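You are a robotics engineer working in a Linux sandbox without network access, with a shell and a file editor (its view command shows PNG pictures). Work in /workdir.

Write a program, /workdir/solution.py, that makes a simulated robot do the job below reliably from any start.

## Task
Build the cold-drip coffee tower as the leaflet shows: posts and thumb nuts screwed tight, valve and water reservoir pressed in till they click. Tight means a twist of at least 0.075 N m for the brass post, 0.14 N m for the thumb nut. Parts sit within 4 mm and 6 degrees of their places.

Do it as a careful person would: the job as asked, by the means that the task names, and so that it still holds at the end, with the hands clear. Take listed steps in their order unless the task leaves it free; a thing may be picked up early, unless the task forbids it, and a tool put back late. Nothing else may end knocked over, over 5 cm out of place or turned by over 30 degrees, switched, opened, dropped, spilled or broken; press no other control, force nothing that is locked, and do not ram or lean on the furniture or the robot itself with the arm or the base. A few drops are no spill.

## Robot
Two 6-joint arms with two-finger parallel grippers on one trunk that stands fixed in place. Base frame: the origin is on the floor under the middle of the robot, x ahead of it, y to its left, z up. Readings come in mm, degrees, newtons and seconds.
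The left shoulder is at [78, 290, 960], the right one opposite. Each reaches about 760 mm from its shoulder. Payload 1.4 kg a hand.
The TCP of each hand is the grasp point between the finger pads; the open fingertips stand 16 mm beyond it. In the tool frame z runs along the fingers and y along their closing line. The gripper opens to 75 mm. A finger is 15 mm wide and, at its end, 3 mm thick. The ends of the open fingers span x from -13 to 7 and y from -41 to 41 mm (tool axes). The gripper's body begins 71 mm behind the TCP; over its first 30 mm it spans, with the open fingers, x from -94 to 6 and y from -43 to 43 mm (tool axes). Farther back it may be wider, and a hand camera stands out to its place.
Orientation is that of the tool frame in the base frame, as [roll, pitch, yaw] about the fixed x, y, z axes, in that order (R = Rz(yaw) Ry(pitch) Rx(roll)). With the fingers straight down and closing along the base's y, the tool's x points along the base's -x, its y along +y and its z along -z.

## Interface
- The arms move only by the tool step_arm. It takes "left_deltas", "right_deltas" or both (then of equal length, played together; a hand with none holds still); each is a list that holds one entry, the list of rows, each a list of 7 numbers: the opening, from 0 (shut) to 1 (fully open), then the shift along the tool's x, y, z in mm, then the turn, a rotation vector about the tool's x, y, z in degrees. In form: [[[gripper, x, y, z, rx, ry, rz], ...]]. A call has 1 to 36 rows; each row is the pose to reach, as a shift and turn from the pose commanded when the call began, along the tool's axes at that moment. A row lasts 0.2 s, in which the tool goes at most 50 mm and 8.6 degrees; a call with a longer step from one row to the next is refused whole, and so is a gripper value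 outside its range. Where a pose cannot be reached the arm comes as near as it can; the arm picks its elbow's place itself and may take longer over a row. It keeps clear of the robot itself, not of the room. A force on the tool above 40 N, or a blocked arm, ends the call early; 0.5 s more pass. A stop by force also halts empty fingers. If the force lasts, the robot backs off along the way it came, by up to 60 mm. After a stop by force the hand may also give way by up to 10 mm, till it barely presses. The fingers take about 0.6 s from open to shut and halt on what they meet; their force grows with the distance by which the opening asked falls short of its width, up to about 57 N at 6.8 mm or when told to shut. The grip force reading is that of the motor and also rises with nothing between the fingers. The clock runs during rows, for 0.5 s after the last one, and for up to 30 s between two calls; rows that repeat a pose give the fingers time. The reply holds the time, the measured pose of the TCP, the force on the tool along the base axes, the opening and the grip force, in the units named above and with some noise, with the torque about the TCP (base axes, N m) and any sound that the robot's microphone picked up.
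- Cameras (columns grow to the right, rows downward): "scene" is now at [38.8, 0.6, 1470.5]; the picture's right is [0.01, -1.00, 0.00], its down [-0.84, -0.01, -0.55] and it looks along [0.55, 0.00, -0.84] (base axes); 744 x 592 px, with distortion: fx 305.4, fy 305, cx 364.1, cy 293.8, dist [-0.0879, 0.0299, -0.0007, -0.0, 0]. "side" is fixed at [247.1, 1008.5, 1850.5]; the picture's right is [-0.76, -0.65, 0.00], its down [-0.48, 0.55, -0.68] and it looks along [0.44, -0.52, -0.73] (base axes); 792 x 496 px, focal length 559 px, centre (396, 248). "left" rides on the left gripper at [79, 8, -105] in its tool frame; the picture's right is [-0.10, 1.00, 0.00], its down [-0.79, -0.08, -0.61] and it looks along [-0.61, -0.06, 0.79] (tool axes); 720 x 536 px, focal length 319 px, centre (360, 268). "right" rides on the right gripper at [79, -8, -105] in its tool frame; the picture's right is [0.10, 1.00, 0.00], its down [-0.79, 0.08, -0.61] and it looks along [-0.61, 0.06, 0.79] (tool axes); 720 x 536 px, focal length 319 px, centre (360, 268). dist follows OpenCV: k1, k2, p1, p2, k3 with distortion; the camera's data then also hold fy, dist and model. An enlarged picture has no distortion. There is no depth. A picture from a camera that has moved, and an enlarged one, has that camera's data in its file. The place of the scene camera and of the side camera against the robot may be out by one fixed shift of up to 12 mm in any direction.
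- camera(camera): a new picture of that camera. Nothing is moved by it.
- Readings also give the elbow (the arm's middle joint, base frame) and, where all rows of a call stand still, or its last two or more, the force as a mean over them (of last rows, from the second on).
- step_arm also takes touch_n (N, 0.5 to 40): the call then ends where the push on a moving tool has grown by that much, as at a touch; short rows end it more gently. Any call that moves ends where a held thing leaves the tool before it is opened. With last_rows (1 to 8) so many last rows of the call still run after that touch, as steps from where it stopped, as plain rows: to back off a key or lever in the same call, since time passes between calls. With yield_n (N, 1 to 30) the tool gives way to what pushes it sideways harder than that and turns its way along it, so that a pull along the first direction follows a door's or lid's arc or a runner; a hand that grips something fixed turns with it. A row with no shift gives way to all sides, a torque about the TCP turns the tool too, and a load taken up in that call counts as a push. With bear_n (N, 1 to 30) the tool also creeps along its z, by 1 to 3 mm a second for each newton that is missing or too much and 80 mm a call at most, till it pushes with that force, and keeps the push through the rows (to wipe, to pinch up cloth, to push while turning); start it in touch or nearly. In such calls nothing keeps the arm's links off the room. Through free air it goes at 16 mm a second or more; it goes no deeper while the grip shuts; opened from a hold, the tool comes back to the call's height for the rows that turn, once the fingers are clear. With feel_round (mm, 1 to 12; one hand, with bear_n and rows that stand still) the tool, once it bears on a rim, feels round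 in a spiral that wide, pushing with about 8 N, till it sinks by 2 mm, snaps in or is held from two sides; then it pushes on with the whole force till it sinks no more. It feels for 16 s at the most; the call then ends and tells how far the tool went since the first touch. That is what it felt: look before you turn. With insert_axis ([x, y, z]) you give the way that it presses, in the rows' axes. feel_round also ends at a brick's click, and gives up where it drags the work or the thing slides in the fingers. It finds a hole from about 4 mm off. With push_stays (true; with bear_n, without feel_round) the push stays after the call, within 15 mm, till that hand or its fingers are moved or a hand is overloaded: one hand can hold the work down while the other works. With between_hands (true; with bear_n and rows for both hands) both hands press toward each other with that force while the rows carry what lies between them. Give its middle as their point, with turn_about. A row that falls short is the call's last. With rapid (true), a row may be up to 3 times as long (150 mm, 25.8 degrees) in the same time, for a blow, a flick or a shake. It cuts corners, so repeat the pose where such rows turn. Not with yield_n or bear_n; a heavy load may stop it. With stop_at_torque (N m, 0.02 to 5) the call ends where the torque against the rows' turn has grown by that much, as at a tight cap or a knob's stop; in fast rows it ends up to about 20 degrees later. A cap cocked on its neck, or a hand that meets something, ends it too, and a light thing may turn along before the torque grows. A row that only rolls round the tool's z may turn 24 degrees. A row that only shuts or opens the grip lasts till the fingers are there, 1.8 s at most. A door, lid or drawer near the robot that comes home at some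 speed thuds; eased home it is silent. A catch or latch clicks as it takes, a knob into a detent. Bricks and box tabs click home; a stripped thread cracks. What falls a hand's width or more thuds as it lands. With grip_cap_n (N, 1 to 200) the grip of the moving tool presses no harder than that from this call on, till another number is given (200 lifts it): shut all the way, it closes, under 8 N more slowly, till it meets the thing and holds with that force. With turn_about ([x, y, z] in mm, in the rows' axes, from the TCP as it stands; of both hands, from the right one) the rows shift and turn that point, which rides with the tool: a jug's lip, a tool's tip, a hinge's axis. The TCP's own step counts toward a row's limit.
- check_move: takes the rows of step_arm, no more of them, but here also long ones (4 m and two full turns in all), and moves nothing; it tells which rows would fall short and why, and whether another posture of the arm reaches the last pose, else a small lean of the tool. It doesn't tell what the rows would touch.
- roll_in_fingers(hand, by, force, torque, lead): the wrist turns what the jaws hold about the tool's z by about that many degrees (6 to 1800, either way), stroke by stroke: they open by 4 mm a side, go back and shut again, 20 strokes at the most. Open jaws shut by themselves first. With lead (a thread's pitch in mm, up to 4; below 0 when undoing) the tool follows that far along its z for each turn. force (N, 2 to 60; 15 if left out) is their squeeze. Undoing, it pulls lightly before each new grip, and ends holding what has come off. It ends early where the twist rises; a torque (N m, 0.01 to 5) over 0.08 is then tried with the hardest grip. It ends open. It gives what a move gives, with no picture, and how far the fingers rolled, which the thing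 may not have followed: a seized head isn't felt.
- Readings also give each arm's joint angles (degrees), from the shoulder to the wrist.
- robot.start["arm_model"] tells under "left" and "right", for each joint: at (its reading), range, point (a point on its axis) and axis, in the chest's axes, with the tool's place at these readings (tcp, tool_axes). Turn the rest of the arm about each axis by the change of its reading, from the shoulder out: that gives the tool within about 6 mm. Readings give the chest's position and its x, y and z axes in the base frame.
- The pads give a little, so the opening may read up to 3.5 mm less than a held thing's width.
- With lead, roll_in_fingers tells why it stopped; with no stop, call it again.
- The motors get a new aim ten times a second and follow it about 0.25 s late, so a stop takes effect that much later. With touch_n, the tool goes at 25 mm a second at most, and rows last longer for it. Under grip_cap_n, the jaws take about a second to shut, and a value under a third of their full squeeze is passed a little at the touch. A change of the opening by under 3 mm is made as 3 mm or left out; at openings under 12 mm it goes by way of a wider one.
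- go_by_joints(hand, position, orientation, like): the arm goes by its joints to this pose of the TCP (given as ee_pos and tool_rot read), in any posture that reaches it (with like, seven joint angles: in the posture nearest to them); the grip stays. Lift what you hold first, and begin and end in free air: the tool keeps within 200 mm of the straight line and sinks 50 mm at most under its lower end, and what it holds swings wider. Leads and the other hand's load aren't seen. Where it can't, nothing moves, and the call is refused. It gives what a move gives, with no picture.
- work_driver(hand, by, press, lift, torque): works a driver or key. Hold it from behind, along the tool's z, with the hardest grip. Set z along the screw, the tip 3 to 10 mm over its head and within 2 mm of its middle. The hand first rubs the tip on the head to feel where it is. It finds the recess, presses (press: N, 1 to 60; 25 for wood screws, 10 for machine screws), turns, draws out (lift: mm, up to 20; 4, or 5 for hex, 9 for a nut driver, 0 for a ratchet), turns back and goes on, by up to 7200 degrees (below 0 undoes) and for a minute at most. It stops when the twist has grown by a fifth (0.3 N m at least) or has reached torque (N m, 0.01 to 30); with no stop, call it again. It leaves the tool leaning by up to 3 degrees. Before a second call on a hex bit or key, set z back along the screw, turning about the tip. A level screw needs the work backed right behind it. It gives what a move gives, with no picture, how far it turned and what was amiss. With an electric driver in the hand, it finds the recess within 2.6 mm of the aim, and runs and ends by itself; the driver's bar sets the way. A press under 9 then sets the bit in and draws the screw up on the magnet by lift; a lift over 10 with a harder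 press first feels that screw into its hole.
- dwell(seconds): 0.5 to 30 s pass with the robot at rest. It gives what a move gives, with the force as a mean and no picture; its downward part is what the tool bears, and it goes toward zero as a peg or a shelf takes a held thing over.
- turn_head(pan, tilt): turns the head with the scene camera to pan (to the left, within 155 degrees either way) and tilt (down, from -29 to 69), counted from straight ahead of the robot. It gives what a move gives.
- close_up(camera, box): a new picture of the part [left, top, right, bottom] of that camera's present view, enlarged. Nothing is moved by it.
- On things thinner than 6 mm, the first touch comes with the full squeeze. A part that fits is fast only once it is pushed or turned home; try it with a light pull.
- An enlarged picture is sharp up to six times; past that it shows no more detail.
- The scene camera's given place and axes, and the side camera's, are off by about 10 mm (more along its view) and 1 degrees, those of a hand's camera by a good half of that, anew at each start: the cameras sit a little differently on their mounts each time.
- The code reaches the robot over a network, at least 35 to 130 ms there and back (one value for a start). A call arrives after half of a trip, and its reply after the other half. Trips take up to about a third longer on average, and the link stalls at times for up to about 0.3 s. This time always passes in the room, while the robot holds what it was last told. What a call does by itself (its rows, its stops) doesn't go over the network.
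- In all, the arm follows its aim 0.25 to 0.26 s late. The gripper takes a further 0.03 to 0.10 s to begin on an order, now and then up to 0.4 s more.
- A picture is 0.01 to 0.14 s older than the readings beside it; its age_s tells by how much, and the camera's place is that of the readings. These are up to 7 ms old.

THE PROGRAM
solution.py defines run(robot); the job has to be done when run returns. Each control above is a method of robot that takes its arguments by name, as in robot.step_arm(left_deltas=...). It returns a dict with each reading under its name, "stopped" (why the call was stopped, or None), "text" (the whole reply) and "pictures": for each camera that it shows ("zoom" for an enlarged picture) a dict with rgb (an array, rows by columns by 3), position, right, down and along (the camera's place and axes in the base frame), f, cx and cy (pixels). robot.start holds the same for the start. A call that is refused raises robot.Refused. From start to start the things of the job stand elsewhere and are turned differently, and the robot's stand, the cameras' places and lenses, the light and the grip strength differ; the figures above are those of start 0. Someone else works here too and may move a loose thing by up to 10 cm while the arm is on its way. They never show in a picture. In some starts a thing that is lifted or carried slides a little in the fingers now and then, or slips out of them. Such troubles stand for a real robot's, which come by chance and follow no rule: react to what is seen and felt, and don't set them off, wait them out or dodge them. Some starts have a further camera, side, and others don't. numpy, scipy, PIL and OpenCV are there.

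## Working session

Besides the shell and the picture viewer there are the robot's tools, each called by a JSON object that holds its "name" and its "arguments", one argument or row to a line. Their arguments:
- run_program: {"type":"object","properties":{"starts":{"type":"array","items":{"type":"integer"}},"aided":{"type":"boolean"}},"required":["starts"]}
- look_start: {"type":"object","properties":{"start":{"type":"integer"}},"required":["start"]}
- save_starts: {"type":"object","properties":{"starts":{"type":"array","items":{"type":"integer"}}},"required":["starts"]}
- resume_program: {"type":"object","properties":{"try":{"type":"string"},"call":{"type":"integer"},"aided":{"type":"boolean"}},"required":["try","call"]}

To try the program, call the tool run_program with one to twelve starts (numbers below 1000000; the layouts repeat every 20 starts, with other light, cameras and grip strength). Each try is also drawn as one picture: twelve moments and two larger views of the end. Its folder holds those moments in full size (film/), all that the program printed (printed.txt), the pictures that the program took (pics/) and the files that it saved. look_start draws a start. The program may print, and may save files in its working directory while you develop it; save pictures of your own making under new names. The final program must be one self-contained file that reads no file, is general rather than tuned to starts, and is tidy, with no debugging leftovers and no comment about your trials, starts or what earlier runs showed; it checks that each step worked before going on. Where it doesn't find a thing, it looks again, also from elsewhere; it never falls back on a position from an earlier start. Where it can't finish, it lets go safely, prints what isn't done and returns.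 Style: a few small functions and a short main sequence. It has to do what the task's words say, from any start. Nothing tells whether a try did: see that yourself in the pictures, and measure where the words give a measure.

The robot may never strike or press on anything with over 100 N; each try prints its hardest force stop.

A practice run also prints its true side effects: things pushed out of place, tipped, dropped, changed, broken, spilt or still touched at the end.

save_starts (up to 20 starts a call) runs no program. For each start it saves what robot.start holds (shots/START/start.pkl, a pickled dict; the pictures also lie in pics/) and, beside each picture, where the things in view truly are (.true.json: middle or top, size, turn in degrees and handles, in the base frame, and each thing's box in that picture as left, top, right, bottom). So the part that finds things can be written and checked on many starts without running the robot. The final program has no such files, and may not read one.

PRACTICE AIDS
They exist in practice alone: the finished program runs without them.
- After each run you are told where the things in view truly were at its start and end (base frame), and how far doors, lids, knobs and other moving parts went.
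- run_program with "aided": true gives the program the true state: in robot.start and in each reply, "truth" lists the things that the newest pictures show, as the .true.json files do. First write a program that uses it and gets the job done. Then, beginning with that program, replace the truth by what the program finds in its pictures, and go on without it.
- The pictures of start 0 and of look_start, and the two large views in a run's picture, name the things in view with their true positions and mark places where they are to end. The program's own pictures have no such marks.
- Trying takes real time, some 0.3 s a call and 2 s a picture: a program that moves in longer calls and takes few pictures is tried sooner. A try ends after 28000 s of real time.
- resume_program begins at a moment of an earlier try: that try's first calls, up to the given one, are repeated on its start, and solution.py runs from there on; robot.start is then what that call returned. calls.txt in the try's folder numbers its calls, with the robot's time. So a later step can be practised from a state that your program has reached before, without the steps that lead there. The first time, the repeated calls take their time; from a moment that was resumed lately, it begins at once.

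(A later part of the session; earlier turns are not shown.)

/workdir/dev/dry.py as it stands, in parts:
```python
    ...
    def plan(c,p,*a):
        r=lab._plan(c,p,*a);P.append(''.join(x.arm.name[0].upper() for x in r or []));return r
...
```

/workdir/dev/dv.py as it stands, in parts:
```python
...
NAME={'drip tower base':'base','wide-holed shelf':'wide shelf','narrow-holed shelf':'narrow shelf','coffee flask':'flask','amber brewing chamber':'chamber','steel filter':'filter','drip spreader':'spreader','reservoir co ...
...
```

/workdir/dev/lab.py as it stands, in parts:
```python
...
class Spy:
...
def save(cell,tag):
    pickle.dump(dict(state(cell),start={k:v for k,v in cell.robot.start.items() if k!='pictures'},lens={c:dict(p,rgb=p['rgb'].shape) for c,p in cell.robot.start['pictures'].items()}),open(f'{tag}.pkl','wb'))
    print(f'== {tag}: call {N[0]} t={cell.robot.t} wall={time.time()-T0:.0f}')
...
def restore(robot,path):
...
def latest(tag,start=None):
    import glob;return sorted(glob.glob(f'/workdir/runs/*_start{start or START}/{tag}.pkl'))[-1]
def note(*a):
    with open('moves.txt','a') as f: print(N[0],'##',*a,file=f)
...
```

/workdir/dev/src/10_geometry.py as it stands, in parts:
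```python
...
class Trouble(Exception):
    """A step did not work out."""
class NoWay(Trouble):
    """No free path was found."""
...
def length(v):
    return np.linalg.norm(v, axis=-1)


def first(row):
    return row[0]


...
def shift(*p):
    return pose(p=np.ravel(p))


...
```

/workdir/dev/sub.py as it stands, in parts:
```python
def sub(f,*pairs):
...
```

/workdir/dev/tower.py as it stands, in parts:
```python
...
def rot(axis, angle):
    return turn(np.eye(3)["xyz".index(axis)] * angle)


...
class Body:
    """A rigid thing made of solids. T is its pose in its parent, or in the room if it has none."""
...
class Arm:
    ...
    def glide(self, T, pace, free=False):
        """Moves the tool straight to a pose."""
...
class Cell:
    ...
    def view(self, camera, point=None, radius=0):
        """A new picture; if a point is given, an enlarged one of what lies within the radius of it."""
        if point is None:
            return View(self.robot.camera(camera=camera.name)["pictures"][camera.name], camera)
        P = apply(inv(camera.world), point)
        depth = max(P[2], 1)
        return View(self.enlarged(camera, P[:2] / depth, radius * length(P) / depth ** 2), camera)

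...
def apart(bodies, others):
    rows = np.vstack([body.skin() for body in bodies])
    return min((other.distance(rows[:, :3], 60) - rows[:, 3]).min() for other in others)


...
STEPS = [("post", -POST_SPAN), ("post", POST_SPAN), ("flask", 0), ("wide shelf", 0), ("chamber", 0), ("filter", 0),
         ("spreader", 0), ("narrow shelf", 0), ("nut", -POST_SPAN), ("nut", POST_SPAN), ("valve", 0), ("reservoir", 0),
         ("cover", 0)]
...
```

```bash
cd /workdir/dev && cat src/30_vision.py && cat lab.py dry.py dry.sh sv.sh mv.sh sub.py build.sh
```

```text
# ---------------------------------------------------------------- fitting edges to pictures

Match = collections.namedtuple("Match", "points share")


def given_pose(picture):
    R = np.array([picture["right"], picture["down"], picture["along"]], float).T
    return pose(Rotation.from_matrix(R).as_matrix(), picture["position"])


def lookup(image, u, v):
    return cv2.remap(image, np.float32(u), np.float32(v), cv2.INTER_LINEAR, borderMode=cv2.BORDER_REPLICATE)


class View:
    """A picture without distortion, and the camera (a Body) that took it."""

    def __init__(self, picture, camera):
        self.camera, self.f = camera, picture["f"]
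        self.centre = np.array([picture["cx"], picture["cy"]]) - 0.5
        self.rgb = np.ascontiguousarray(picture["rgb"], np.uint8)
        self.size = np.array(self.rgb.shape[1::-1])
        lab = cv2.cvtColor(np.float32(self.rgb) / 255, cv2.COLOR_RGB2Lab)
        self.lab = cv2.GaussianBlur(lab, (0, 0), 0.8)
        self.grain = max(np.median(length(np.gradient(self.lab[::4], axis=1))), 0.25)
        self.levels = {}

    def project(self, points):
        P = apply(inv(self.camera.world), points)
        return self.centre + self.f * P[..., :2] / np.maximum(P[..., 2:], 1.0)

    def point_at(self, pixel, height):
        """The point at this height that a pixel shows."""
        C = self.camera.world
        ray = C[:3, :3] @ np.r_[(pixel - self.centre) / self.f, 1]
        return C[:3, 3] + ray * (height - C[2, 3]) / min(ray[2], -0.05)

    def scale(self, point):
        """Pixels per mm at a point."""
        return self.f / np.maximum(apply(inv(self.camera.world), point)[..., 2], 20.0)

    def shows(self, points, border=5):
        pixels = self.project(points)
        return ((pixels > border) & (pixels < self.size - border - 1)).all(-1)

    def colour(self, points):
        shown = self.shows(points)
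        return np.median(lookup(self.lab, *self.project(points[shown | ~shown.any()]).T[:, None])[0], 0)

    def directions(self, level):
        """Edge direction at each pixel of the reduced picture, as a doubled angle of length 0 to 1."""
        if level not in self.levels:
            lab = cv2.resize(self.lab, None, fx=1 / level, fy=1 / level, interpolation=cv2.INTER_AREA)
            gy, gx = np.gradient(cv2.GaussianBlur(lab, (0, 0), 0.6), axis=(0, 1))
            total = (gx * gx + gy * gy).sum(2) + (1.2 + 1.5 * self.grain) ** 2
            self.levels[level] = np.dstack([(gx * gx - gy * gy).sum(2) / total, (2 * gx * gy).sum(2) / total])
        return self.levels[level]

    def erase(self, body):
        """Keeps the coarse search from taking a body's edges for another's."""
        for pixel in np.round((Outline(self, body, []).pixels + 0.5) / 4 - 0.5).astype(int):
            cv2.circle(self.directions(4), pixel, 1, (0, 0), -1)


class Outline:
    """The edges of a body that a view should show, and where the picture has edges near them."""

    def __init__(self, view, body, others):
        self.view, self.body = view, body
        eye = view.camera.world[:3, 3]
        self.extent = length(np.ptp(body.solids[0].box, axis=0))
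        rows = body.edges(eye, max(3.5 / view.scale(body.middle), 1.0 + self.extent / 110))
        rows = rows[view.shows(rows[:, :3])]
        rows = rows[~body.hides(rows[:, :3], eye, -0.25)]
        for other in others:
            if other is not body and len(rows):
                rows = rows[~other.hides(rows[:, :3], eye, 0.4 if other.name in SHAPES else 1.5)]
        self.local = apply(inv(body.world), rows[:, :3])
        self.pixels = view.project(rows[:, :3])
        self.scale = view.scale(rows[:, :3])
        tangent = unit(view.project(rows[:, :3] + 0.1 * rows[:, 3:]) - self.pixels)
        self.normal = tangent[:, ::-1] * [1, -1]

    def __len__(self):
        return len(self.local)

    def votes(self, reach):
        """How well the edges match for each shift of up to reach pixels, and the grid's step."""
        level = int(np.clip(reach / 12, 1, 4))
        field, n = self.view.directions(level), int(reach / level) + 1
        at = np.round((self.pixels + 0.5) / level - 0.5).astype(int)
        low, high = at.min(0), at.max(0)
        template = np.zeros((*(high - low + 1)[::-1], 2), np.float32)
        nx, ny = self.normal.T
        np.add.at(template, tuple((at - low).T[::-1]), np.c_[nx * nx - ny * ny, 2 * nx * ny] / len(at))
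        padded = cv2.copyMakeBorder(field, n, n + 1, n, n + 1, cv2.BORDER_CONSTANT)
        window = padded[low[1]:high[1] + 2 * n + 1, low[0]:high[0] + 2 * n + 1]
        return cv2.matchTemplate(window, template, cv2.TM_CCORR), level

    def match_whole(self, reach):
        """Aims every edge at the best common shift."""
        score, level = self.votes(max(reach * np.median(self.scale), 4))
        n = len(score) // 2
        offsets = np.stack(np.meshgrid(*[np.arange(-n, n + 1)] * 2), -1)
        best = np.unravel_index(np.argmax(score * (1 - 0.2 * (length(offsets) / n) ** 2)), score.shape)
        self.offsets = (self.normal @ (offsets[best] * level))[:, None]
        self.strength = np.full_like(self.offsets, np.clip(score[best] * 2 - 0.3, 0.01, 1) * min(1, 60 / len(self)))

    def match_each(self, reach):
        """Finds the three strongest picture edges across each edge point."""
        n = int(np.clip(reach * np.median(self.scale), 3, 24)) + 2
        across, strip = np.arange(-n, n + 1), 0
        for slide in (-2, -1, 0, 1, 2):
            at = self.pixels + slide * self.normal[:, ::-1] * [1, -1]
            strip += lookup(self.view.lab, *(at[:, k, None] + self.normal[:, k, None] * across for k in (0, 1))) / 5
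        slope = length(np.gradient(strip, axis=1))
        left, mid, right = slope[:, :-2], slope[:, 1:-1], slope[:, 2:]
        peak = np.where((mid >= left) & (mid > right), mid, 0)
        place = across[1:-1] + 0.5 * (right - left) / np.maximum(2 * mid - left - right, 1e-6)
        best = np.argsort(-peak, axis=1)[:, :3]
        peak = np.take_along_axis(peak, best, 1)
        self.offsets = np.clip(np.take_along_axis(place, best, 1), -n, n)
        self.strength = peak ** 3 / (peak ** 3 + (0.9 + 1.5 * self.view.grain) ** 3)

    def errors(self, slack):
        """World points, their distances (pixels) from the likeliest edges, and the trust in each."""
        points = apply(self.body.world, self.local)
        moved = ((self.view.project(points) - self.pixels) * self.normal).sum(1)
        error = moved[:, None] - self.offsets
        trust = self.strength / (1 + (error / np.hypot(slack * self.scale, 0.7)[:, None]) ** 2) ** 2
        pick = np.arange(len(self)), trust.argmax(1)
        return points, error[pick], trust[pick]

    def gradient(self, points):
        """Change of each error for a shift of its world point."""
        C = self.view.camera.world
        P = apply(inv(C), points)
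        depth = np.maximum(P[:, 2:], 1.0)
        inward = -(self.normal * P[:, :2]).sum(1, keepdims=True) / depth
        return np.hstack([self.normal, inward]) * self.view.f / depth @ C[:3, :3].T


class Unknown:
    """A body's pose as an unknown: it may shift (mm) and turn (degrees) by about spread, in its parent's axes."""

    def __init__(self, body, spread, pivot=None):
        self.body, self.start, self.spread = body, body.T.copy(), np.array(spread, float)
        self.pivot = body.T[:3, 3].copy() if pivot is None else np.array(pivot, float)
        self.value = np.zeros(6)

    def step(self, change):
        self.value += change
        move = self.value * self.spread
        self.body.T = shift(move[:3]) @ about(self.pivot, turn(move[3:])) @ self.start

    def jacobian(self, outline, points, gradient):
        sign = (self.body in outline.body.chain()) - (self.body in outline.view.camera.chain())
        if not sign:
            return np.zeros((len(points), 6))
        F = self.body.parent.world if self.body.parent else np.eye(4)
        lever = points - apply(F, self.pivot + self.value[:3] * self.spread[:3])
        return sign * self.spread * np.hstack([gradient @ F[:3, :3], np.radians(np.cross(lever, gradient)) @ F[:3, :3]])


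def solve(outlines, unknowns, slacks):
    """Robust Gauss-Newton steps, one for each slack (mm), that move the unknowns onto the matched edges."""
    for slack in slacks:
        H = np.eye(6 * len(unknowns))
        b = np.concatenate([u.value for u in unknowns])
        for outline in outlines:
            points, error, trust = outline.errors(slack)
            gradient = outline.gradient(points)
            J = np.hstack([u.jacobian(outline, points, gradient) for u in unknowns])
            weighted = J.T * trust / ((0.5 + 0.5 * slack) ** 2 * outline.scale ** 2 + 1.0)
            H += weighted @ J
            b = b + weighted @ error
        for unknown, change in zip(unknowns, np.linalg.solve(H, -b).reshape(-1, 6)):
            unknown.step(change)


def fit(sightings, unknowns, others, reach):
    """Fits the unknown poses to pairs of view and body; tells how well each body's edges matched."""
    sightings = list(sightings)
    while True:
        outlines = [o for o in (Outline(view, body, others) for view, body in sightings) if len(o) >= 10]
        for outline in outlines:
            (outline.match_whole if reach > max(2.5, outline.extent / 50) else outline.match_each)(reach)
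        solve(outlines, unknowns, np.geomspace(reach, reach / 4, 6))
        if reach <= 1.2:
            break
        reach = max(reach / 2.5, 2.5 if reach > 2.5 else 1.2)
    trust = {b: np.concatenate([[]] + [o.errors(0.9)[2] for o in outlines if o.body is b]) for _, b in sightings}
    return {b: Match(len(t), t.sum() / max(len(t), 1)) for b, t in trust.items()}


def agreement(matches):
    """The share of all expected edge points that were found; low if there were few."""
    return sum(m.points * m.share for m in matches.values()) / max(sum(m.points for m in matches.values()), 250)


"""dev harness: logging, overlays, state pickles"""
from dv import *
import tower,time,os,traceback
LOG=[];N=[0]
class Spy:
    def __init__(s,robot): s.r=robot;s.start=robot.start;s.Refused=robot.Refused;s.truth=robot.start.get('truth');s.t=robot.start.get('time_s',0)
    def __getattr__(s,k):
        def f(**a):
            r=getattr(s.r,k)(**a);N[0]+=1;s.last=r
            if r.get('truth'): s.truth=r['truth']
            if 'time_s' in r: s.t=r['time_s']
            if r.get('stopped'): print(f'[{N[0]}] STOPPED',r['stopped'])
            for key in r:
                if 'sound' in key or 'hear' in key: print(f'[{N[0]}]',key,r[key])
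            return r
        return f
def state(cell):
    B=cell.parts+cell.furniture+[b for a in cell.arms for b in (a.hand,)]
    ix=lambda b:None if b is None else B.index(b)
    return dict(n=N[0],head=cell.head.T,parts=[(b.name,b.T,ix(b.parent)) for b in cell.parts],furn=[(b.name,b.world) for b in cell.furniture],
      extra={k:v for k,v in vars(cell).items() if isinstance(v,(int,float,str,np.ndarray))},
      arms=[dict({k:v for k,v in vars(a).items() if isinstance(v,(float,int,np.ndarray)) or k=='samples'},cam=a.camera.T,fr=a.frame.T,held=ix(a.held)) for a in cell.arms])
def save(cell,tag):
    pickle.dump(dict(state(cell),start={k:v for k,v in cell.robot.start.items() if k!='pictures'},lens={c:dict(p,rgb=p['rgb'].shape) for c,p in cell.robot.start['pictures'].items()}),open(f'{tag}.pkl','wb'))
    print(f'== {tag}: call {N[0]} t={cell.robot.t} wall={time.time()-T0:.0f}')
class Fake:
    Refused=Exception;t=0
def restore(robot,path):
    S=pickle.load(open(path,'rb'));robot=robot or Fake()
    robot.start=dict(S['start'],pictures={c:dict(p,rgb=np.zeros(p['rgb'],np.uint8)) for c,p in S['lens'].items()})
    cell=Cell(robot);cell.head.T=S['head'];N[0]=S['n'];vars(cell).update(S['extra'])
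    cell.parts=[]
    for n,T,_ in S['parts']:
        b=next(b for b in cell.missing if b.name==n);b.T=T;cell.missing.remove(b);cell.parts.append(b)
    cell.furniture=[Body(n,FURNITURE.get(n,TRUNK),T) for n,T in S['furn']]
    B=cell.parts+cell.furniture+[a.hand for a in cell.arms]
    for b,(_,_,p) in zip(cell.parts,S['parts']): b.parent=None if p is None else B[p]
    for a,d in zip(cell.arms,S['arms']):
        d=dict(d);a.camera.T=d.pop('cam');a.frame.T=d.pop('fr');h=d.pop('held');vars(a).update(d);a.held=None if h is None else B[h];a.show(a.posture,a.gap)
    return cell
T0=time.time()
_step=Arm.step
def step(a,rows,**o):
    r=_step(a,rows,**o);n=a.name
    LOG.append(dict(n=N[0],t=r['time_s'],arm=n,rows=len(rows),cmd=a.command,read=a.reading,j=np.delete(r[n+'_joint angles'],2),pos=r[n+'_ee_pos'],way=a.way.copy(),gap=a.gap,hand=a.hand.world,F=r.get(n+'_mean force',r[n+'_wrist_force']),M=r[n+'_ft_torque'],grip=r[n+'_finger_force']))
    l=LOG[-1]
    with open('moves.txt','a') as f: print(l['n'],l['t'],n[0],len(rows),'p',l['hand'][:3,3].round(1),'lag',None if l['cmd'] is None else l['cmd']-l['read'],''.join('-0+'[int(w)+1] for w in a.way),'bias',np.r_[a.sag,a.drag],'gap',a.gap,l['grip'],'F',l['F'],l['M'],file=f)
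    return r
Arm.step=step
_refit=Cell.refit
def refit(cell,views,freedoms,*a,**k):
    before={b:b.T.copy() for b in freedoms};hands=[x.hand.world for x in cell.arms];S=state(cell)
    m=_refit(cell,views,freedoms,*a,**k)
    with open('moves.txt','a') as f:
        print(N[0],'LOOK %.2f'%agreement(m),[v.camera.name for v in views],*[f'{x.name} {x.hand.world[:3,3]-h[:3,3]} {length(turn_vector(x.hand.world@inv(h))):.2f}' for x,h in zip(cell.arms,hands) if x.camera in [v.camera for v in views]],
          *[f'| {b.name} {m[b].points},{m[b].share:.2f} {b.T[:3,3]-T[:3,3]} {turn_vector(b.T@inv(T))}' for b,T in before.items() if b in m],file=f)
    for i,v in enumerate(views):
        cv2.imwrite(f'v{N[0]:04d}{v.camera.name[0]}{i}.jpg',overlay(v,cell.parts,cell.movables,1),[1,88])
    return m
Cell.refit=refit
def true_cell(robot,run):
    cell=Cell(robot)
    for a in cell.arms: a.follow(densely([a.posture,PARKED],40),75)
    D,cell.parts,cam,V=world(run);cell.head.T=cam.T
    m=([t for t in truth(int(run.split('start')[1])) if 'menu' in t['name']]+[dict(centre=[380,611],yaw=-104)])[0]
    T=pose(rot('z',m['yaw']+98),(*m['centre'][:2],TABLE))@shift(-84,-217,0)
    cell.furniture+=[Body(n,s,T) for n,s in FURNITURE.items()]
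    return cell
def tell(cell,*names):
    print('   truth',[(NAME[t['name']],t['centre'],t['yaw'],t['tilt']) for t in cell.robot.truth or [] if NAME.get(t['name']) in names])
def guarded(f):
    def run(robot):
        try: f(Spy(robot))
        except Exception: print(traceback.format_exc()[-900:])
        pickle.dump(LOG,open('log.pkl','wb'))
    return run
def raw(a,Q,**k):
    o=inv(forward(a.side,a.command));rows=[]
    for q in Q:
        a.command=q;s=o@forward(a.side,q);rows.append([*s[:3,3],*turn_vector(s)])
    return a.step(rows,**k)
def direct(cell,part,goal,lift,arms=None):
    best=(np.inf,)
    for a in arms or cell.arms:
        for g in sorted(grips(part.name),key=lambda g:g.cost):
            if g.cost+4>best[0]: break
            c2,r2=find_reach(cell,a,part,goal,g,lift,8)
            if r2 is None: continue
            c1,r1=find_reach(cell,a,part,part.world,g,35,8)
            if c1+c2+g.cost<best[0]: best=(c1+c2+g.cost,r1,r2)
    return best
def desc(r): return f'{r.arm.name} w{r.grip.width} at{r.grip.tool[:3,3].round()} head {bearing(r.tool[:3,2]):.0f} dip {angle_between(r.tool[:3,2],UP)-90:.0f}'
def look3(cell,a,point,free):
    return cell.refit([cell.view(a.camera),cell.view(cell.other(a).camera,point,80),cell.view(cell.head,point,100)],free)
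def upright(part,goal):
    return pose(swing(part.world[:3,2],UP)@part.world[:3,:3],goal[:3,3])
def where(part,goal): return f'off {part.world[:3,3]-goal[:3,3]} tilt {angle_between(part.world[:3,2],UP):.1f}'
START=int(os.getcwd().split('start')[-1]) if 'start' in os.getcwd() else None
def latest(tag,start=None):
    import glob;return sorted(glob.glob(f'/workdir/runs/*_start{start or START}/{tag}.pkl'))[-1]
def note(*a):
    with open('moves.txt','a') as f: print(N[0],'##',*a,file=f)
_off=tower.off_seat
def off_seat(cell,part,x):
    r=_off(cell,part,x);note(part.name,'aside %.1f height %.1f turned %.1f'%r);return r
tower.off_seat=off_seat
_stroke=tower.stroke
def stroke(sw,p):
    t=_stroke(sw,p);note('twist %.2f'%t,np.ptp(sw.headings),sw.grip.width,*(truth_of(CELL[0],p) if WATCH else ()));return t
tower.stroke=stroke;CELL=[];WATCH=[]
def truth_of(cell,p):
    cell.view(cell.head,p.middle,130)
    t=min((t for t in cell.robot.truth or [] if NAME.get(t['name'])==p.name),key=lambda t:length(t['centre']-p.middle),default=None)
    return (t['centre'],t['yaw'],t['tilt']) if t else ()
_plan=tower.plan_grips
def plan_grips(cell,p,*a):
    t=time.process_time();plan=_plan(cell,p,*a)
    note('PLAN',p.name,'%.1fs'%(time.process_time()-t),plan and [(r.arm.name,round(r.cost),r.grip.width,round(r.grip.tool[2,3]),round(angle_between(r.grip.tool[:3,2],UP)-90)) for r in plan]);return plan
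tower.plan_grips=plan_grips
def pano(s):
    d=os.path.dirname(latest('park',s));cell=restore(None,d+'/park.pkl')
    v=View(dict(rgb=cv2.imread(d+'/pano.png')[...,::-1],f=1400,cx=1050,cy=965),cell.head)
    tr=pickle.load(open(d+'/truth.pkl','rb'))
    return cell,v,tr
"""ideal offline run of the whole sequence on a surveyed cell"""
from lab import *
import lab
lab.note=lambda *a:None
def dry(cell,seed):
    rng=np.random.default_rng(seed);W=dict(calls=0,rows=0,worst=(99,))
    for a in cell.arms:
        if not a.samples: a.errors=rng.normal(size=(4,6))*ERROR_SPREAD*[[0],[.8],[.8],[.8]]
    def send(a,Q,push=0.):
        W['calls']+=1;W['rows']+=len(Q);a.posture=np.array(Q[-1]);a.push=push;a.show(a.posture,a.gap if a.opening==0 and a.gap<a.shut else a.opening)
        if a.opening>0 or not getattr(a,'on',0): a.gap=a.opening;a.on=0
        a.show(a.posture,a.gap);return dict(text='click')
    def grip(a,f):
        a.opening=0.;a.on=1
        for g in np.arange(a.gap,-1,-.5):
            a.show(a.posture,g)
            if apart(cell.parts,a.fingers[:1])+apart(cell.parts,a.fingers[1:])<0 or apart(a.fingers,cell.parts)<-.5: break
        a.gap=max(g,0)
    def grasp(a,g,force=30): a.opening=0.;a.on=1;a.gap=g.width-.6;a.show(a.posture,a.gap)
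    def spread(a,o): a.opening=a.gap=min(o,75.);a.on=0;a.show(a.posture,a.gap)
    Arm.shut=99;Arm.send=send;Arm.grip=lambda a,f:None;tower.grasp=grasp;Arm.spread=spread;Arm.learn=lambda a:None
    tower.sight=lambda *a,**k:None;tower.review=lambda c:None;tower.press_home=lambda c,a,x:None
    def stroke(sw,p): p.tw=getattr(p,'tw',0)+np.ptp(sw.headings);W['sw']=np.ptp(sw.headings);return .3*(p.tw>1440)
    tower.stroke=stroke
    return W
if __name__=='__main__':
    s=int(sys.argv[1]);cell=restore(None,f'cells/{s%20+20}.pkl');only=sys.argv[2:]
    C=pickle.load(open('truecams.pkl','rb'))[s%20+20][0]
    if s%20==14: cell.named('valve')[0].T=cell.head.T@inv(C)@pickle.load(open('true_valve.pkl','rb'))[34]
    if s%20==12: cell.named('reservoir')[0].T=cell.head.T@inv(C)@pose(rot('z',-14)@rot('y',53),(693,-144,771))@shift(0,0,-42.5)
    W=dry(cell,s);out=[];P=[];t0=time.time()
    def plan(c,p,*a):
        r=lab._plan(c,p,*a);P.append(''.join(x.arm.name[0].upper() for x in r or []));return r
    tower.plan_grips=plan
    for n,x in STEPS:
        part=choose(cell,n,x);P.clear();W['sw']=''
        try:
            if only and n not in only: raise Trouble('')
            tower.stand_back(cell);mount(cell,part,x);tower.stand_back(cell);out.append(f"{n[:2]}{'+'.join(P)}{W['sw']}")
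        except Exception as e:
            if str(e): out.append(f"{n[:2]}{'+'.join(P)}[{str(e)[:28]} @{[f.name for f in traceback.extract_tb(e.__traceback__)][2:]}]".replace("'",''))
            for a in cell.arms: a.held=None;a.posture=PARKED;a.opening=a.gap=75.;a.push=0;a.show(PARKED,75)
        part.parent=cell.base;part.T=shift(x,0,BASE_TOP+SEATS[n].height)
    print(s,'%.0fs'%(time.time()-t0),*out)
export OMP_NUM_THREADS=1 OPENBLAS_NUM_THREADS=1
echo $1 | tr ' ' '\n' | xargs -P2 -I{} python dry.py {} "${@:2}" 2>&1 | sort -n
export OMP_NUM_THREADS=1 OPENBLAS_NUM_THREADS=1
echo $@ | xargs -n1 -P2 python t32.py 2>&1 | grep -v '^  ' | sed -E 's/([a-z]{2})[a-z ]* 0\.([0-9]+);/\1\2/g; s/  +/ /g'
#!/bin/bash
# mv.sh [from] [to] [run]: compact moves log of the newest run
R=${3:-$(ls -d /workdir/runs/* | tail -1)}
awk -v a=${1:-0} -v b=${2:-99999} '$1>=a && $1<=b' $R/moves.txt | sed -E 's/ bias \[[^]]*\]//; s/  +/ /g; s/\[ /[/g; s/ \]/]/g; s/, / /g; s/([ [-])0\.([0-9])/\1.\2/g'
def sub(f,*pairs):
    import glob
    p=glob.glob(f'/workdir/dev/src/{f}*')[0] if f[0].isdigit() else '/workdir/dev/'+f;s=open(p).read()
    for a,b in zip(pairs[::2],pairs[1::2]):
        if isinstance(a,tuple):
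            i=s.index(a[0]);j=s.index(a[1],i+1) if a[1] else len(s);s=s[:i]+b+s[j:]
        else:
            assert s.count(a)==1,(s.count(a),a);s=s.replace(a,b)
    open(p,'w').write(s)
    import os;os.system('/workdir/dev/build.sh')
#!/bin/bash
cat /workdir/dev/src/*.py > /workdir/dev/tower.py
```

```bash
cd /workdir/dev && python -c "
from sub import sub
sub('80','key=first.score','key=lambda plan: plan[0].score')
" && (time timeout 570 bash dry.sh "20 21 22 23 24 25 26 27 28 29") 2>&1 | tail -40
```

```text
20 56s poR96 poR114 flL wiLR chL fiL spL naRL nuL96 nuR108 vaL reL coLR
21 63s poR132 poR138 flL wiRL chL fiL spL naR nuL96 nuR132 vaR reL coR
22 63s poR114 poR66 flL wiLR chL fiL spL naRL nuL108 nuR120 vaR reL coLR
23 77s poL102 poR84 flL wiRL chL fiR spL naR nuL66 nuR138 vaRL reL coLR
24 131s poR[no free way for the right ar @[set_in, travel, find]] poR108 flR wiRL chR fiR sp[no grip brings the spreader  @[set_in, fetch]] naRL nuR102 nuR126 vaR reR coR
25 69s poL120 poR72 flL wiLR chL fiL spL naRL nuL114 nuR84 va[no grip brings the valve to  @[set_in, fetch]] reL coLR
26 62s poR102 poR114 flL wiLR chL fiL spL naLR nuR36 nuR102 vaL reR coLR
27 53s poL126 poR78 flL wiLR chL fiL spL naLR nuL126 nuL84 vaL reL coL
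28 49s poR120 poR126 flL wiLR chL fiL spL naRL nuL66 nuR114 vaR reL coL
29 148s poR[no free way for the right ar @[set_in, travel, find]] poR96 flR wiRL chR fiR spLRL naRL nuR108 nuR120 vaR reR coLR

real	7m34.385s
user	12m49.676s
sys	0m3.286s
```

```bash
cd /workdir/dev && cat > exp3.py <<'EOF'
"""whole job under the harness; conf.py: FROM (step to resume at, None = whole), TO"""
from lab import *
import lab,re,conf
KNOWN=set()
_get=Spy.__getattr__
def get(s,k):
    f=_get(s,k)
    def g(**a):
        r=f(**a)
        for line in r['text'].splitlines():
            key=re.sub(r'[-\d.]+','',line)[:60]
            if key not in KNOWN or re.search('sound|click|thud|crack|hear|left the|slid',line):
                KNOWN.add(key)
                with open('odd.txt','a') as o: print(N[0],k,line[:300],file=o)
        return r
    return g
Spy.__getattr__=get
def report(cell,name):
    if not cell.robot.truth: return
    cell.view(cell.head);b=[t for t in cell.robot.truth if NAME.get(t['name'])=='base']
    for t in cell.robot.truth:
        if NAME.get(t['name'])==name and b and length(np.subtract(t['centre'],b[0]['centre'])[:2])<100: print('   ',name,(rot('z',-b[0]['yaw'])@np.subtract(t['centre'],[*b[0]['centre'][:2],0])).round(1),t['tilt'],end='')
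    print(' base',b and (b[0]['centre'],b[0]['yaw']))
_do=tower.do_step
def do_step(cell,name,x,*a):
    k=STEPS.index((name,x));save(cell,f'step{k}');note('STEP',k,name)
    if k>=conf.TO: raise SystemError('stop')
    WATCH[:]=[1] if name in conf.WATCH and cell.robot.truth else [];CELL[:]=[cell]
    _do(cell,name,x,*a);report(cell,name)
tower.do_step=do_step
_init=Trouble.__init__
def init(s,*a):
    _init(s,*a);note('TROUBLE',*a,[f.name for f in traceback.extract_stack()[-7:-1]])
Trouble.__init__=init
@guarded
def run(robot):
    k=conf.FROM
    if k is not None:
        cell=restore(robot,getattr(conf,'STATE',None) or latest(f'step{k}'));tower.Cell=lambda r:cell;tower.get_ready=lambda c:None;tower.STEPS=STEPS[k:]
    tower.run(robot)
EOF
cat > conf.py <<'EOF'
FROM=None;TO=99;WATCH=['nut']
EOF
cat > /workdir/solution.py <<'EOF'
import sys
sys.path.insert(0,'/workdir/dev')
from exp3 import run
EOF
head -20 dv.py; cat t32.py; (nohup bash dry.sh "30 31 32 33 34 35 36 37 38 39" > dry30.txt 2>&1 &)
```

```text
"""offline helpers"""
import pickle,sys,cv2,numpy as np
sys.path.insert(0,'/workdir/dev')
from tower import *
np.set_printoptions(precision=2,suppress=True,linewidth=170)
NAME={'drip tower base':'base','wide-holed shelf':'wide shelf','narrow-holed shelf':'narrow shelf','coffee flask':'flask','amber brewing chamber':'chamber','steel filter':'filter','drip spreader':'spreader','reservoir cover':'cover','brass post':'post','thumb nut':'nut','drip valve':'valve','water reservoir':'reservoir','parts block':'block'}
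def load(run):
    D=pickle.load(open(f'/workdir/runs/{run}/data.pkl','rb'))
    for d in D: d['path']=f'/workdir/runs/{run}/'+d['file']
    return D,pickle.load(open(f'/workdir/runs/{run}/truth.pkl','rb'))
def pic(d): return dict(d['pic'],rgb=cv2.imread(d['path'])[...,::-1])
def true_body(t):
    n=NAME[t['name']]
    R=rot('z',t['yaw'])@rot('y',t['tilt'])
    return Body(n,SHAPES[n],pose(R,t['centre'])@shift(0,0,-t['size'][2]/2))
def overlay(view,bodies,others,k=2,crop=None,size=None):
    im=cv2.resize(view.rgb[...,::-1],None,fx=k,fy=k,interpolation=cv2.INTER_CUBIC)
    px=[]
    for b in bodies:
        o=Outline(view,b,others)
from lab import *
from t30 import alltruth
C=pickle.load(open('truecams.pkl','rb'))
for s in map(int,sys.argv[1:]):
    cell,v,tr=pano(s);tr=alltruth(s,tr);t=time.time()
    survey(cell,v)
    G=C[s][0]@inv(cell.head.T)   # map -> true
    err=[(min(length(apply(G,p.middle)[:2]-t['centre'][:2]) for t in tr+[dict(name='parts block',centre=np.zeros(3))] if NAME.get(t['name'])==p.name),p.name) for p in cell.parts]
    m=[apply(inv(G@cell.furniture[1].T),t['centre'])[:2].round() for t in tr if t['name']=='menu stand']
    print(f'\n{s} {time.time()-t:.0f}s missing',[p.name for p in cell.missing],[(n,int(e+.5)) for e,n in err if 2.5<e<400],'dz %.1f'%(apply(G,cell.base.middle)-cell.base.middle)[2],'rot',turn_vector(G),'menu',*m,*[np.r_[(T:=inv(cell.furniture[1].T)@b.T)[:2,3],bearing(T[:,0])].round() for b in cell.furniture[3:]])
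    cv2.imwrite(f'/workdir/pics/sv{s}.jpg',overlay(v,cell.parts+cell.furniture[3:],cell.parts,1))
    os.makedirs('cells',exist_ok=True)
    with contextlib.redirect_stdout(None): save(cell,f'cells/{s}')
    if os.environ.get('FALSE'):
        for n in list(SHAPES)[2:]: locate(cell,v,n,1)
        print('\nfalse')
```

```bash
cd /workdir/dev && python - <<'EOF'
from sub import sub
sub('70','''def stand_back(cell):''','''def draw_out(cell, arm):
    """Lifts the held part straight up till it is clear of the other parts."""
    part, others = arm.held, [other for other in cell.parts if other is not arm.held]
    rises = (z for z in range(0, 170, 10) if apart([Body("", part.solids, shift(0, 0, z) @ part.world)], others) > 6)
    rise = next(rises, 0)
    if rise:
        arm.glide(shift(0, 0, rise) @ arm.hand.world, 6)


def stand_back(cell):''','''        if not arm.held and arm.gap > arm.opening + 4:
''','''        if arm.held:
            draw_out(cell, arm)
        elif arm.gap > arm.opening + 4:
''')
sub('45','''        self.least = np.clip(1, at_ends - 5, at_ends - 0.7)
''','''        if at_ends[1] < -2:
            raise NoWay(f"no room for the {arm.name} arm")
        self.least = np.clip(1, at_ends - 5, at_ends - 0.7)
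''')
EOF
```

```text
(no output)
```

{"name": "run_program", "arguments": {
  "starts": [21,27,28],
  "aided": true
}}

```text
start 21: the program ran to its end; ended at 789 s after 509 calls; force stops 0; side effects: dt filter is still touched; picture: runs/023_start21/film.png
truly, at the start (base frame, mm): drip tower base middle [531.0, 13.0, 755.0], turned -94.0 degrees; wide-holed shelf middle [425.0, 25.0, 746.0], turned -93.0 degrees; narrow-holed shelf middle [312.0, 40.0, 746.0], turned -107.0 degrees; coffee flask middle [484.0, 310.0, 777.0], turned 1.0 degrees; amber brewing chamber middle [358.0, 214.0, 773.0], turned 158.0 degrees; steel filter middle [270.0, -121.0, 759.0], turned 68.0 degrees; drip spreader middle [548.0, 205.0, 749.0], turned 18.0 degrees; reservoir cover middle [345.0, 306.0, 754.0], turned -22.0 degrees; brass post middle [529.0, -246.0, 876.0], turned -96.0 degrees; thumb nut middle [455.0, -228.0, 776.0], turned -96.0 degrees; brass post middle [522.0, -310.0, 876.0], turned -96.0 degrees; thumb nut middle [448.0, -293.0, 776.0], turned -96.0 degrees; drip valve middle [342.0, -115.0, 756.0], turned -46.0 degrees; water reservoir middle [528.0, -155.0, 792.0], turned -96.0 degrees; parts block middle [496.0, -222.0, 757.0], turned -96.0 degrees
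truly, at the end (base frame, mm): drip tower base middle [531.0, 13.0, 755.0], turned -95.0 degrees; wide-holed shelf middle [532.0, 13.0, 856.0], turned -95.0 degrees; narrow-holed shelf middle [312.0, 40.0, 746.0], turned -107.0 degrees; coffee flask middle [532.0, 13.0, 797.0], turned -79.0 degrees; amber brewing chamber middle [533.0, 14.0, 879.0], turned 138.0 degrees; steel filter middle [270.0, -120.0, 795.0], turned 68.0 degrees; drip spreader middle [548.0, 205.0, 749.0], turned 18.0 degrees; reservoir cover middle [345.0, 306.0, 754.0], turned -22.0 degrees; brass post middle [537.0, 88.0, 872.0], turned -66.0 degrees; thumb nut middle [455.0, -228.0, 776.0], turned -96.0 degrees; brass post middle [525.0, -62.0, 872.0], turned -68.0 degrees; thumb nut middle [448.0, -293.0, 776.0], turned -96.0 degrees; drip valve middle [342.0, -115.0, 756.0], turned -46.0 degrees; water reservoir middle [528.0, -155.0, 792.0], turned -96.0 degrees; parts block middle [496.0, -222.0, 757.0], turned -96.0 degrees; menu stand middle [380.0, 611.0, 1006.0], turned -104.0 degrees
base 0.74; block 0.79; wide shelf 0.91; narrow shelf 0.87; post 0.88; post 0.88; flask 0.71; chamber 0.79; filter 0.78; spreader 0.83; nut 0.63; nut 0.62; valve 0.83; reservoir 0.78; cover 0.86; == step0: call 48 t=88.3 wall=263
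    post [-75.2   0.8 872. ] 0 base ([531.0, 13.0, 755.0], -94.0)
== step1: call 183 t=314.1 wall=567
    post [-75.2  -0.6 872. ] 0    post [ 75.2   0.6 872. ] 0 base ([531.0, 13.0, 755.0], -95.0)
== step2: call 343 t=576.4 wall=920
    flask [ -0.1   1.  797. ] 0 base ([531.0, 13.0, 755.0], -95.0)
== step3: call 381 t=624.6 wall=984
    wide shelf [ -0.1   1.  856. ] 0 base ([531.0, 13.0, 755.0], -95.0)
== step4: call 454 t=718.2 wall=1133
    chamber [ -1.2   1.9 879. ] 0 base ([531.0, 13.0, 755.0], -95.0)
== step5: call 494 t=765.3 wall=1200
Traceback (most recent call last):
  File "/workdir/dev/lab.py", line 73, in run
    try: f(Spy(robot))
         ~^^^^^^^^^^^^
  File "/workdir/dev/exp3.py", line 40, in run
    tower.run(robot)
    ~~~~~~~~~^^^^^^^
  File "/workdir/dev/tower.py", line 1801, in run
    do_step(cell, *steps[0])
    ~~~~~~~^^^^^^^^^^^^^^^^^
  File "/workdir/dev/exp3.py", line 29, in do_step
    _do(cell,name,x,*a);report(cell,name)
    ~~~^^^^^^^^^^^^^^^^
  File "/workdir/dev/tower.py", line 1790, in do_step
    return mount(cell, choose(cell, name, x), x)
  File "/workdir/dev/tower.py", line 1777, in mount
    reach = set_in(cell, part, x)
  File "/workdir/dev/tower.py", line 1571, in set_in
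    arm = reach.arm
          ^^^^^^^^^
AttributeError: 'NoneType' object has no attribute 'arm'

start 27: the program ran to its end; ended at 1561 s after 1164 calls; force stops 0; side effects: none; picture: runs/023_start27/film.png
truly, at the start (base frame, mm): drip tower base middle [562.0, 250.0, 755.0], turned -80.0 degrees; wide-holed shelf middle [442.0, 248.0, 746.0], turned -81.0 degrees; narrow-holed shelf middle [342.0, 159.0, 746.0], turned -84.0 degrees; coffee flask middle [424.0, 461.0, 777.0], turned 89.0 degrees; amber brewing chamber middle [539.0, 411.0, 773.0], turned -128.0 degrees; steel filter middle [393.0, 3.0, 759.0], turned 11.0 degrees; drip spreader middle [296.0, 314.0, 749.0], turned 162.0 degrees; reservoir cover middle [308.0, 417.0, 754.0], turned 97.0 degrees; brass post middle [665.0, -41.0, 876.0], turned -73.0 degrees; thumb nut middle [591.0, -53.0, 776.0], turned -73.0 degrees; brass post middle [684.0, -103.0, 876.0], turned -73.0 degrees; thumb nut middle [609.0, -116.0, 776.0], turned -73.0 degrees; drip valve middle [501.0, 19.0, 756.0], turned -12.0 degrees; water reservoir middle [629.0, 42.0, 792.0], turned -73.0 degrees; menu stand middle [233.0, 722.0, 1006.0], turned -85.0 degrees; leaflet middle [717.0, 393.0, 873.0], turned -77.0 degrees
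truly, at the end (base frame, mm): drip tower base middle [392.0, 432.0, 755.0], turned -36.0 degrees; wide-holed shelf middle [392.0, 432.0, 856.0], turned -36.0 degrees; narrow-holed shelf middle [393.0, 432.0, 971.0], turned 144.0 degrees; coffee flask middle [395.0, 425.0, 801.0], turned 100.0 degrees; amber brewing chamber middle [393.0, 432.0, 879.0], turned -96.0 degrees; steel filter middle [393.0, 431.0, 885.0], turned 84.0 degrees; drip spreader middle [394.0, 431.0, 915.0], turned -80.0 degrees; reservoir cover middle [276.0, 364.0, 754.0], turned 159.0 degrees; brass post middle [331.0, 476.0, 872.0], turned 7.0 degrees; thumb nut middle [331.0, 476.0, 995.0], turned 13.0 degrees; brass post middle [453.0, 388.0, 872.0], turned 2.0 degrees; thumb nut middle [609.0, -116.0, 776.0], turned -73.0 degrees; drip valve middle [501.0, 19.0, 756.0], turned -12.0 degrees; water reservoir middle [629.0, 42.0, 792.0], turned -73.0 degrees; menu stand middle [233.0, 722.0, 1006.0], turned -85.0 degrees
base 0.74; block 0.74; wide shelf 0.9; narrow shelf 0.9; post 0.89; post 0.89; flask 0.66; chamber 0.72; filter 0.77; spreader 0.86; nut 0.65; nut 0.64; valve 0.77; reservoir 0.77; cover 0.84; == step0: call 48 t=87.7 wall=259
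    post [-75.1   0.  872. ] 0 base ([561.0, 250.0, 755.0], -80.0)
== step1: call 193 t=323.4 wall=579
    post [-74.7   0.4 872. ] 0    post [ 74.7  -0.4 872. ] 0 base ([558.0, 247.0, 755.0], -82.0)
== step2: call 391 t=641.6 wall=1015
    flask [  1.3   1.8 797. ] 0 base ([558.0, 247.0, 755.0], -82.0)
== step3: call 430 t=692.1 wall=1081
    wide shelf [  0.   0. 856.] 0 base ([558.0, 247.0, 755.0], -83.0)
== step4: call 511 t=787.0 wall=1231
    chamber [ -1.9   1.2 879. ] 0 base ([558.0, 247.0, 755.0], -83.0)
== step5: call 559 t=844.8 wall=1315
    filter [  0.1   1.  885. ] 0 base ([558.0, 247.0, 755.0], -83.0)
== step6: call 602 t=901.7 wall=1389
    spreader [  0.2   2.  915. ] 0 base ([558.0, 247.0, 755.0], -83.0)
== step7: call 640 t=953.4 wall=1451
    narrow shelf [ -0.1  -1.  971. ] 0 base ([558.0, 247.0, 755.0], -83.0)
== step8: call 711 t=1042.0 wall=1590
Trying the nut again: the nut does not go in.
base 0.71; cover 0.85; Trying the nut again: the nut does not go in.
[1143] STOPPED stopped in row 4 (left hand): the held thing left the tool; the commanded pose is now the measured one
Trying the nut again: the left arm was stopped: stopped in row 4 (left hand): the held thing left the tool; the commanded pose is now the measured one.
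nut 0.53; Trying the nut again: no grip brings the nut to its place.
Trying the nut again: no grip brings the nut to its place.
Trying the nut again: no grip brings the nut to its place.
Stopping, as the nut could not be mounted. Not done: nut, nut, valve, reservoir, cover.

start 28: the program ran to its end; ended at 1266 s after 873 calls; force stops 0; side effects: none; picture: runs/023_start28/film.png
truly, at the start (base frame, mm): drip tower base middle [566.0, 102.0, 755.0], turned -104.0 degrees; wide-holed shelf middle [460.0, 118.0, 746.0], turned -100.0 degrees; narrow-holed shelf middle [350.0, 137.0, 746.0], turned -115.0 degrees; coffee flask middle [393.0, 375.0, 777.0], turned 171.0 degrees; amber brewing chamber middle [492.0, 393.0, 773.0], turned -18.0 degrees; steel filter middle [308.0, -5.0, 759.0], turned -142.0 degrees; drip spreader middle [444.0, 277.0, 749.0], turned 124.0 degrees; reservoir cover middle [616.0, 304.0, 754.0], turned -133.0 degrees; brass post middle [558.0, -206.0, 876.0], turned -96.0 degrees; thumb nut middle [484.0, -189.0, 776.0], turned -96.0 degrees; brass post middle [552.0, -270.0, 876.0], turned -96.0 degrees; thumb nut middle [478.0, -253.0, 776.0], turned -96.0 degrees; drip valve middle [384.0, -34.0, 756.0], turned 104.0 degrees; water reservoir middle [372.0, 18.0, 769.0], turned -103.0 degrees; parts block middle [525.0, -182.0, 757.0], turned -96.0 degrees; leaflet middle [703.0, -242.0, 873.0], turned 80.0 degrees
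truly, at the end (base frame, mm): drip tower base middle [385.0, 462.0, 755.0], turned -42.0 degrees; wide-holed shelf middle [385.0, 462.0, 888.0], turned -43.0 degrees; narrow-holed shelf middle [385.0, 461.0, 971.0], turned -42.0 degrees; coffee flask middle [384.0, 461.0, 797.0], turned -165.0 degrees; amber brewing chamber middle [387.0, 457.0, 911.0], turned 35.0 degrees; steel filter middle [387.0, 455.0, 916.0], turned -32.0 degrees; drip spreader middle [389.0, 448.0, 949.0], turned -134.0 degrees; reservoir cover middle [616.0, 304.0, 754.0], turned -133.0 degrees; brass post middle [330.0, 512.0, 872.0], turned -2.0 degrees; thumb nut middle [330.0, 512.0, 995.0], turned -53.0 degrees; brass post middle [440.0, 412.0, 872.0], turned -1.0 degrees; thumb nut middle [478.0, -253.0, 776.0], turned -96.0 degrees; drip valve middle [384.0, -34.0, 756.0], turned 104.0 degrees; water reservoir middle [372.0, 18.0, 769.0], turned -103.0 degrees
base 0.73; block 0.74; wide shelf 0.9; narrow shelf 0.92; post 0.86; post 0.86; flask 0.68; chamber 0.78; filter 0.76; spreader 0.89; nut 0.63; nut 0.63; valve 0.8; reservoir 0.75; cover 0.82; == step0: call 48 t=89.2 wall=281
    post [-75.    0.1 872. ] 0 base ([566.0, 102.0, 755.0], -103.0)
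== step1: call 213 t=358.1 wall=649
    post [-74.9  -1.2 872. ] 0    post [ 74.2  -0.  872. ] 0 base ([566.0, 101.0, 755.0], -104.0)
== step2: call 381 t=646.4 wall=1047
    flask [  1.2  -0.7 797. ] 0 base ([566.0, 101.0, 755.0], -104.0)
== step3: call 420 t=696.5 wall=1113
    wide shelf [ -1.   -0.2 856. ] 0 base ([566.0, 101.0, 755.0], -104.0)
== step4: call 506 t=802.3 wall=1277
    chamber [  0.   0. 879.] 0 base ([566.0, 101.0, 755.0], -104.0)
== step5: call 549 t=855.0 wall=1344
    filter [  0.7   1.2 885. ] 0 base ([566.0, 101.0, 755.0], -104.0)
== step6: call 591 t=909.5 wall=1411
    spreader [  0.   0. 915.] 0 base ([566.0, 101.0, 755.0], -104.0)
== step7: call 629 t=957.3 wall=1473
    narrow shelf [  0.2  -1.  971. ] 0 base ([566.0, 101.0, 755.0], -104.0)
== step8: call 697 t=1040.7 wall=1616
Trying the nut again: the nut does not go in.
[859] STOPPED stopped in row 14 (left hand): the held thing left the tool; the commanded pose is now the measured one
[859] heard thud
Trying the nut again: the left arm was stopped: stopped in row 14 (left hand): the held thing left the tool; the commanded pose is now the measured one.
nut 0.7; base 0.44; Trying the nut again: the left arm cannot reach that far.
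89, in do_step
    review(cell)
    ~~~~~~^^^^^^
  File "/workdir/dev/tower.py", line 1404, in review
    matches = cell.refit(views, {part: NUDGED for part in loose}, reach=4)
  File "/workdir/dev/lab.py", line 52, in refit
    before={b:b.T.copy() for b in freedoms};hands=[x.hand.world for x in cell.arms];S=state(cell)
                                                                                      ~~~~~^^^^^^
  File "/workdir/dev/lab.py", line 20, in state
    return dict(n=N[0],head=cell.head.T,parts=[(b.name,b.T,ix(b.parent)) for b in cell.parts],furn=[(b.name,b.world) for b in cell.furniture],
                                                           ~~^^^^^^^^^^
  File "/workdir/dev/lab.py", line 19, in <lambda>
    ix=lambda b:None if b is None else B.index(b)
                                       ~~~~~~~^^^
ValueError: <tower.Body object at 0x7f3c73285750> is not in list
```

```bash
cd /workdir/dev; cat dry30.txt; R=/workdir/runs/023_start28; grep -n '##' $R/moves.txt | awk -F: '{print $2}' | awk '$1>=697' | cut -c1-150 | head -40; cut -c1-220 $R/odd.txt | tail -12
```

```text
30 90s poR78 poR114 fl[no grip brings the flask to  @[set_in, fetch]] wiRL chLRL fiR spR naRL nuR84 nuR114 vaRLR reR coR
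31 46s poL[no room to turn the post @[screw, plan_screwing]] poL54 flL wiLR chL fiL spL naLR nuL[no room to turn the nut @[screw, plan_screwing]] nuL60 vaL reL coL
32 313s poR[no free way for the right ar @[set_in, travel, find]] poR90 flL wiLR chL fiL spL naLR nu[no grip brings the nut to it @[set_in, fetch]] nuR102 vaL reR coLR
33 202s poR90 poR90 flR wiRL chR fiR spR naRL nuR96 nuR102 vaR reR coLR
34 78s poL60 poL84 flL wiLR chL fiL sp[no grip brings the spreader  @[set_in, fetch]] naRL nuL54 nuL96 vaL reL coLR
35 117s poR102 poR66 flL wiRL chL fiL spLR naRL nu[no grip brings the nut to it @[set_in, fetch]] nuR102 vaLR reR coLR
36 73s poR90 poR[no room for the left arm @[screw, hold_down, travel, __init__]] flL wiLR chL fiL spL naRL nuL84 nuR[no room for the left arm @[screw, hold_down, travel, __init__]] vaR reL coLR
37 75s poR108 poR120 flR wiRL chR fiL spL naRL nuR120 nuR120 va[no grip brings the valve to  @[set_in, fetch]] reR[no free way for the right ar @[set_in, travel, find]] coR
38 54s poR138 poR108 flL wiLR chR fiL spL naLR nuL126 nuR126 va[no grip brings the valve to  @[set_in, fetch]] reL coL
39 57s poR96 poR114 flL wiLR chL fiL spL naRL nuL96 nuR114 vaR reL coLR
697 ## STEP 8 nut
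705 ## PLAN nut 0.0s [('left', 4, 21.8, 19, 45)]
725 ## nut aside 0.5 height 10.5 turned 0.2
729 ## nut aside 0.9 height 6.1 turned 0.6
736 ## nut aside 0.6 height 12.5 turned 0.3
740 ## nut aside 4.2 height 7.3 turned 1.1
747 ## nut aside 0.5 height 10.5 turned 0.1
751 ## nut aside 1.1 height 5.9 turned 1.2
758 ## nut aside 0.6 height 9.5 turned 0.3
762 ## nut aside 1.1 height 5.7 turned 0.8
769 ## nut aside 1.2 height 6.1 turned 0.7
773 ## nut aside 1.1 height 5.8 turned 1.1
780 ## nut aside 1.8 height 6.0 turned 0.6
784 ## nut aside 1.2 height 5.7 turned 0.6
791 ## nut aside 9.4 height 5.9 turned 2.2
798 ## nut aside 2.0 height 6.4 turned 0.9
802 ## nut aside 0.9 height 5.6 turned 1.1
809 ## nut aside 5.1 height 6.4 turned 1.4
816 ## nut aside 4.8 height 7.8 turned 0.7
823 ## nut aside 3.2 height 5.1 turned 1.6
827 ## nut aside 1.0 height 5.3 turned 2.2
834 ## nut aside 9.3 height 7.8 turned 1.6
841 ## nut aside 2.3 height 6.0 turned 1.2
845 ## nut aside 1.2 height 5.3 turned 1.9
852 ## nut aside 4.0 height 7.1 turned 1.2
856 ## nut aside 1.5 height 5.7 turned 2.7
856 ## TROUBLE the nut does not go in ['run', 'do_step', 'do_step', 'mount', 'set_in', 'pass_gate']
860 ## TROUBLE the left arm was stopped
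867 ## TROUBLE the left arm cannot reach that far ['run', 'do_step', 'do_step', 'review', 'overview', 'travel']
1 step_arm right_elbow: [157.8, -232.0, 1205.0]
1 step_arm left joints allow a turn about the tool's z of: [120.0, -120.0]
1 step_arm chest position: [-0.0, 0.1, 959.9]
1 step_arm chest axes: [[1.0, 0.0, 0.0], [0.0, 1.0, 0.0], [0.0, 0.0, 1.0]]
1 step_arm head pan, tilt: [7.2, 58.6]
2 step_arm right joints allow a turn about the tool's z of: [120.0, -120.0]
3 close_up 3.70 times; it has an f, cx and cy of its own
15 step_arm left_mean force: [0.09, 0.03, -0.12]
15 step_arm right_mean force: [0.49, 0.29, -0.78]
16 camera taken
859 step_arm heard: thud
859 step_arm stopped in row 14 (left hand): the held thing left the tool; the commanded pose is now the measured one
```

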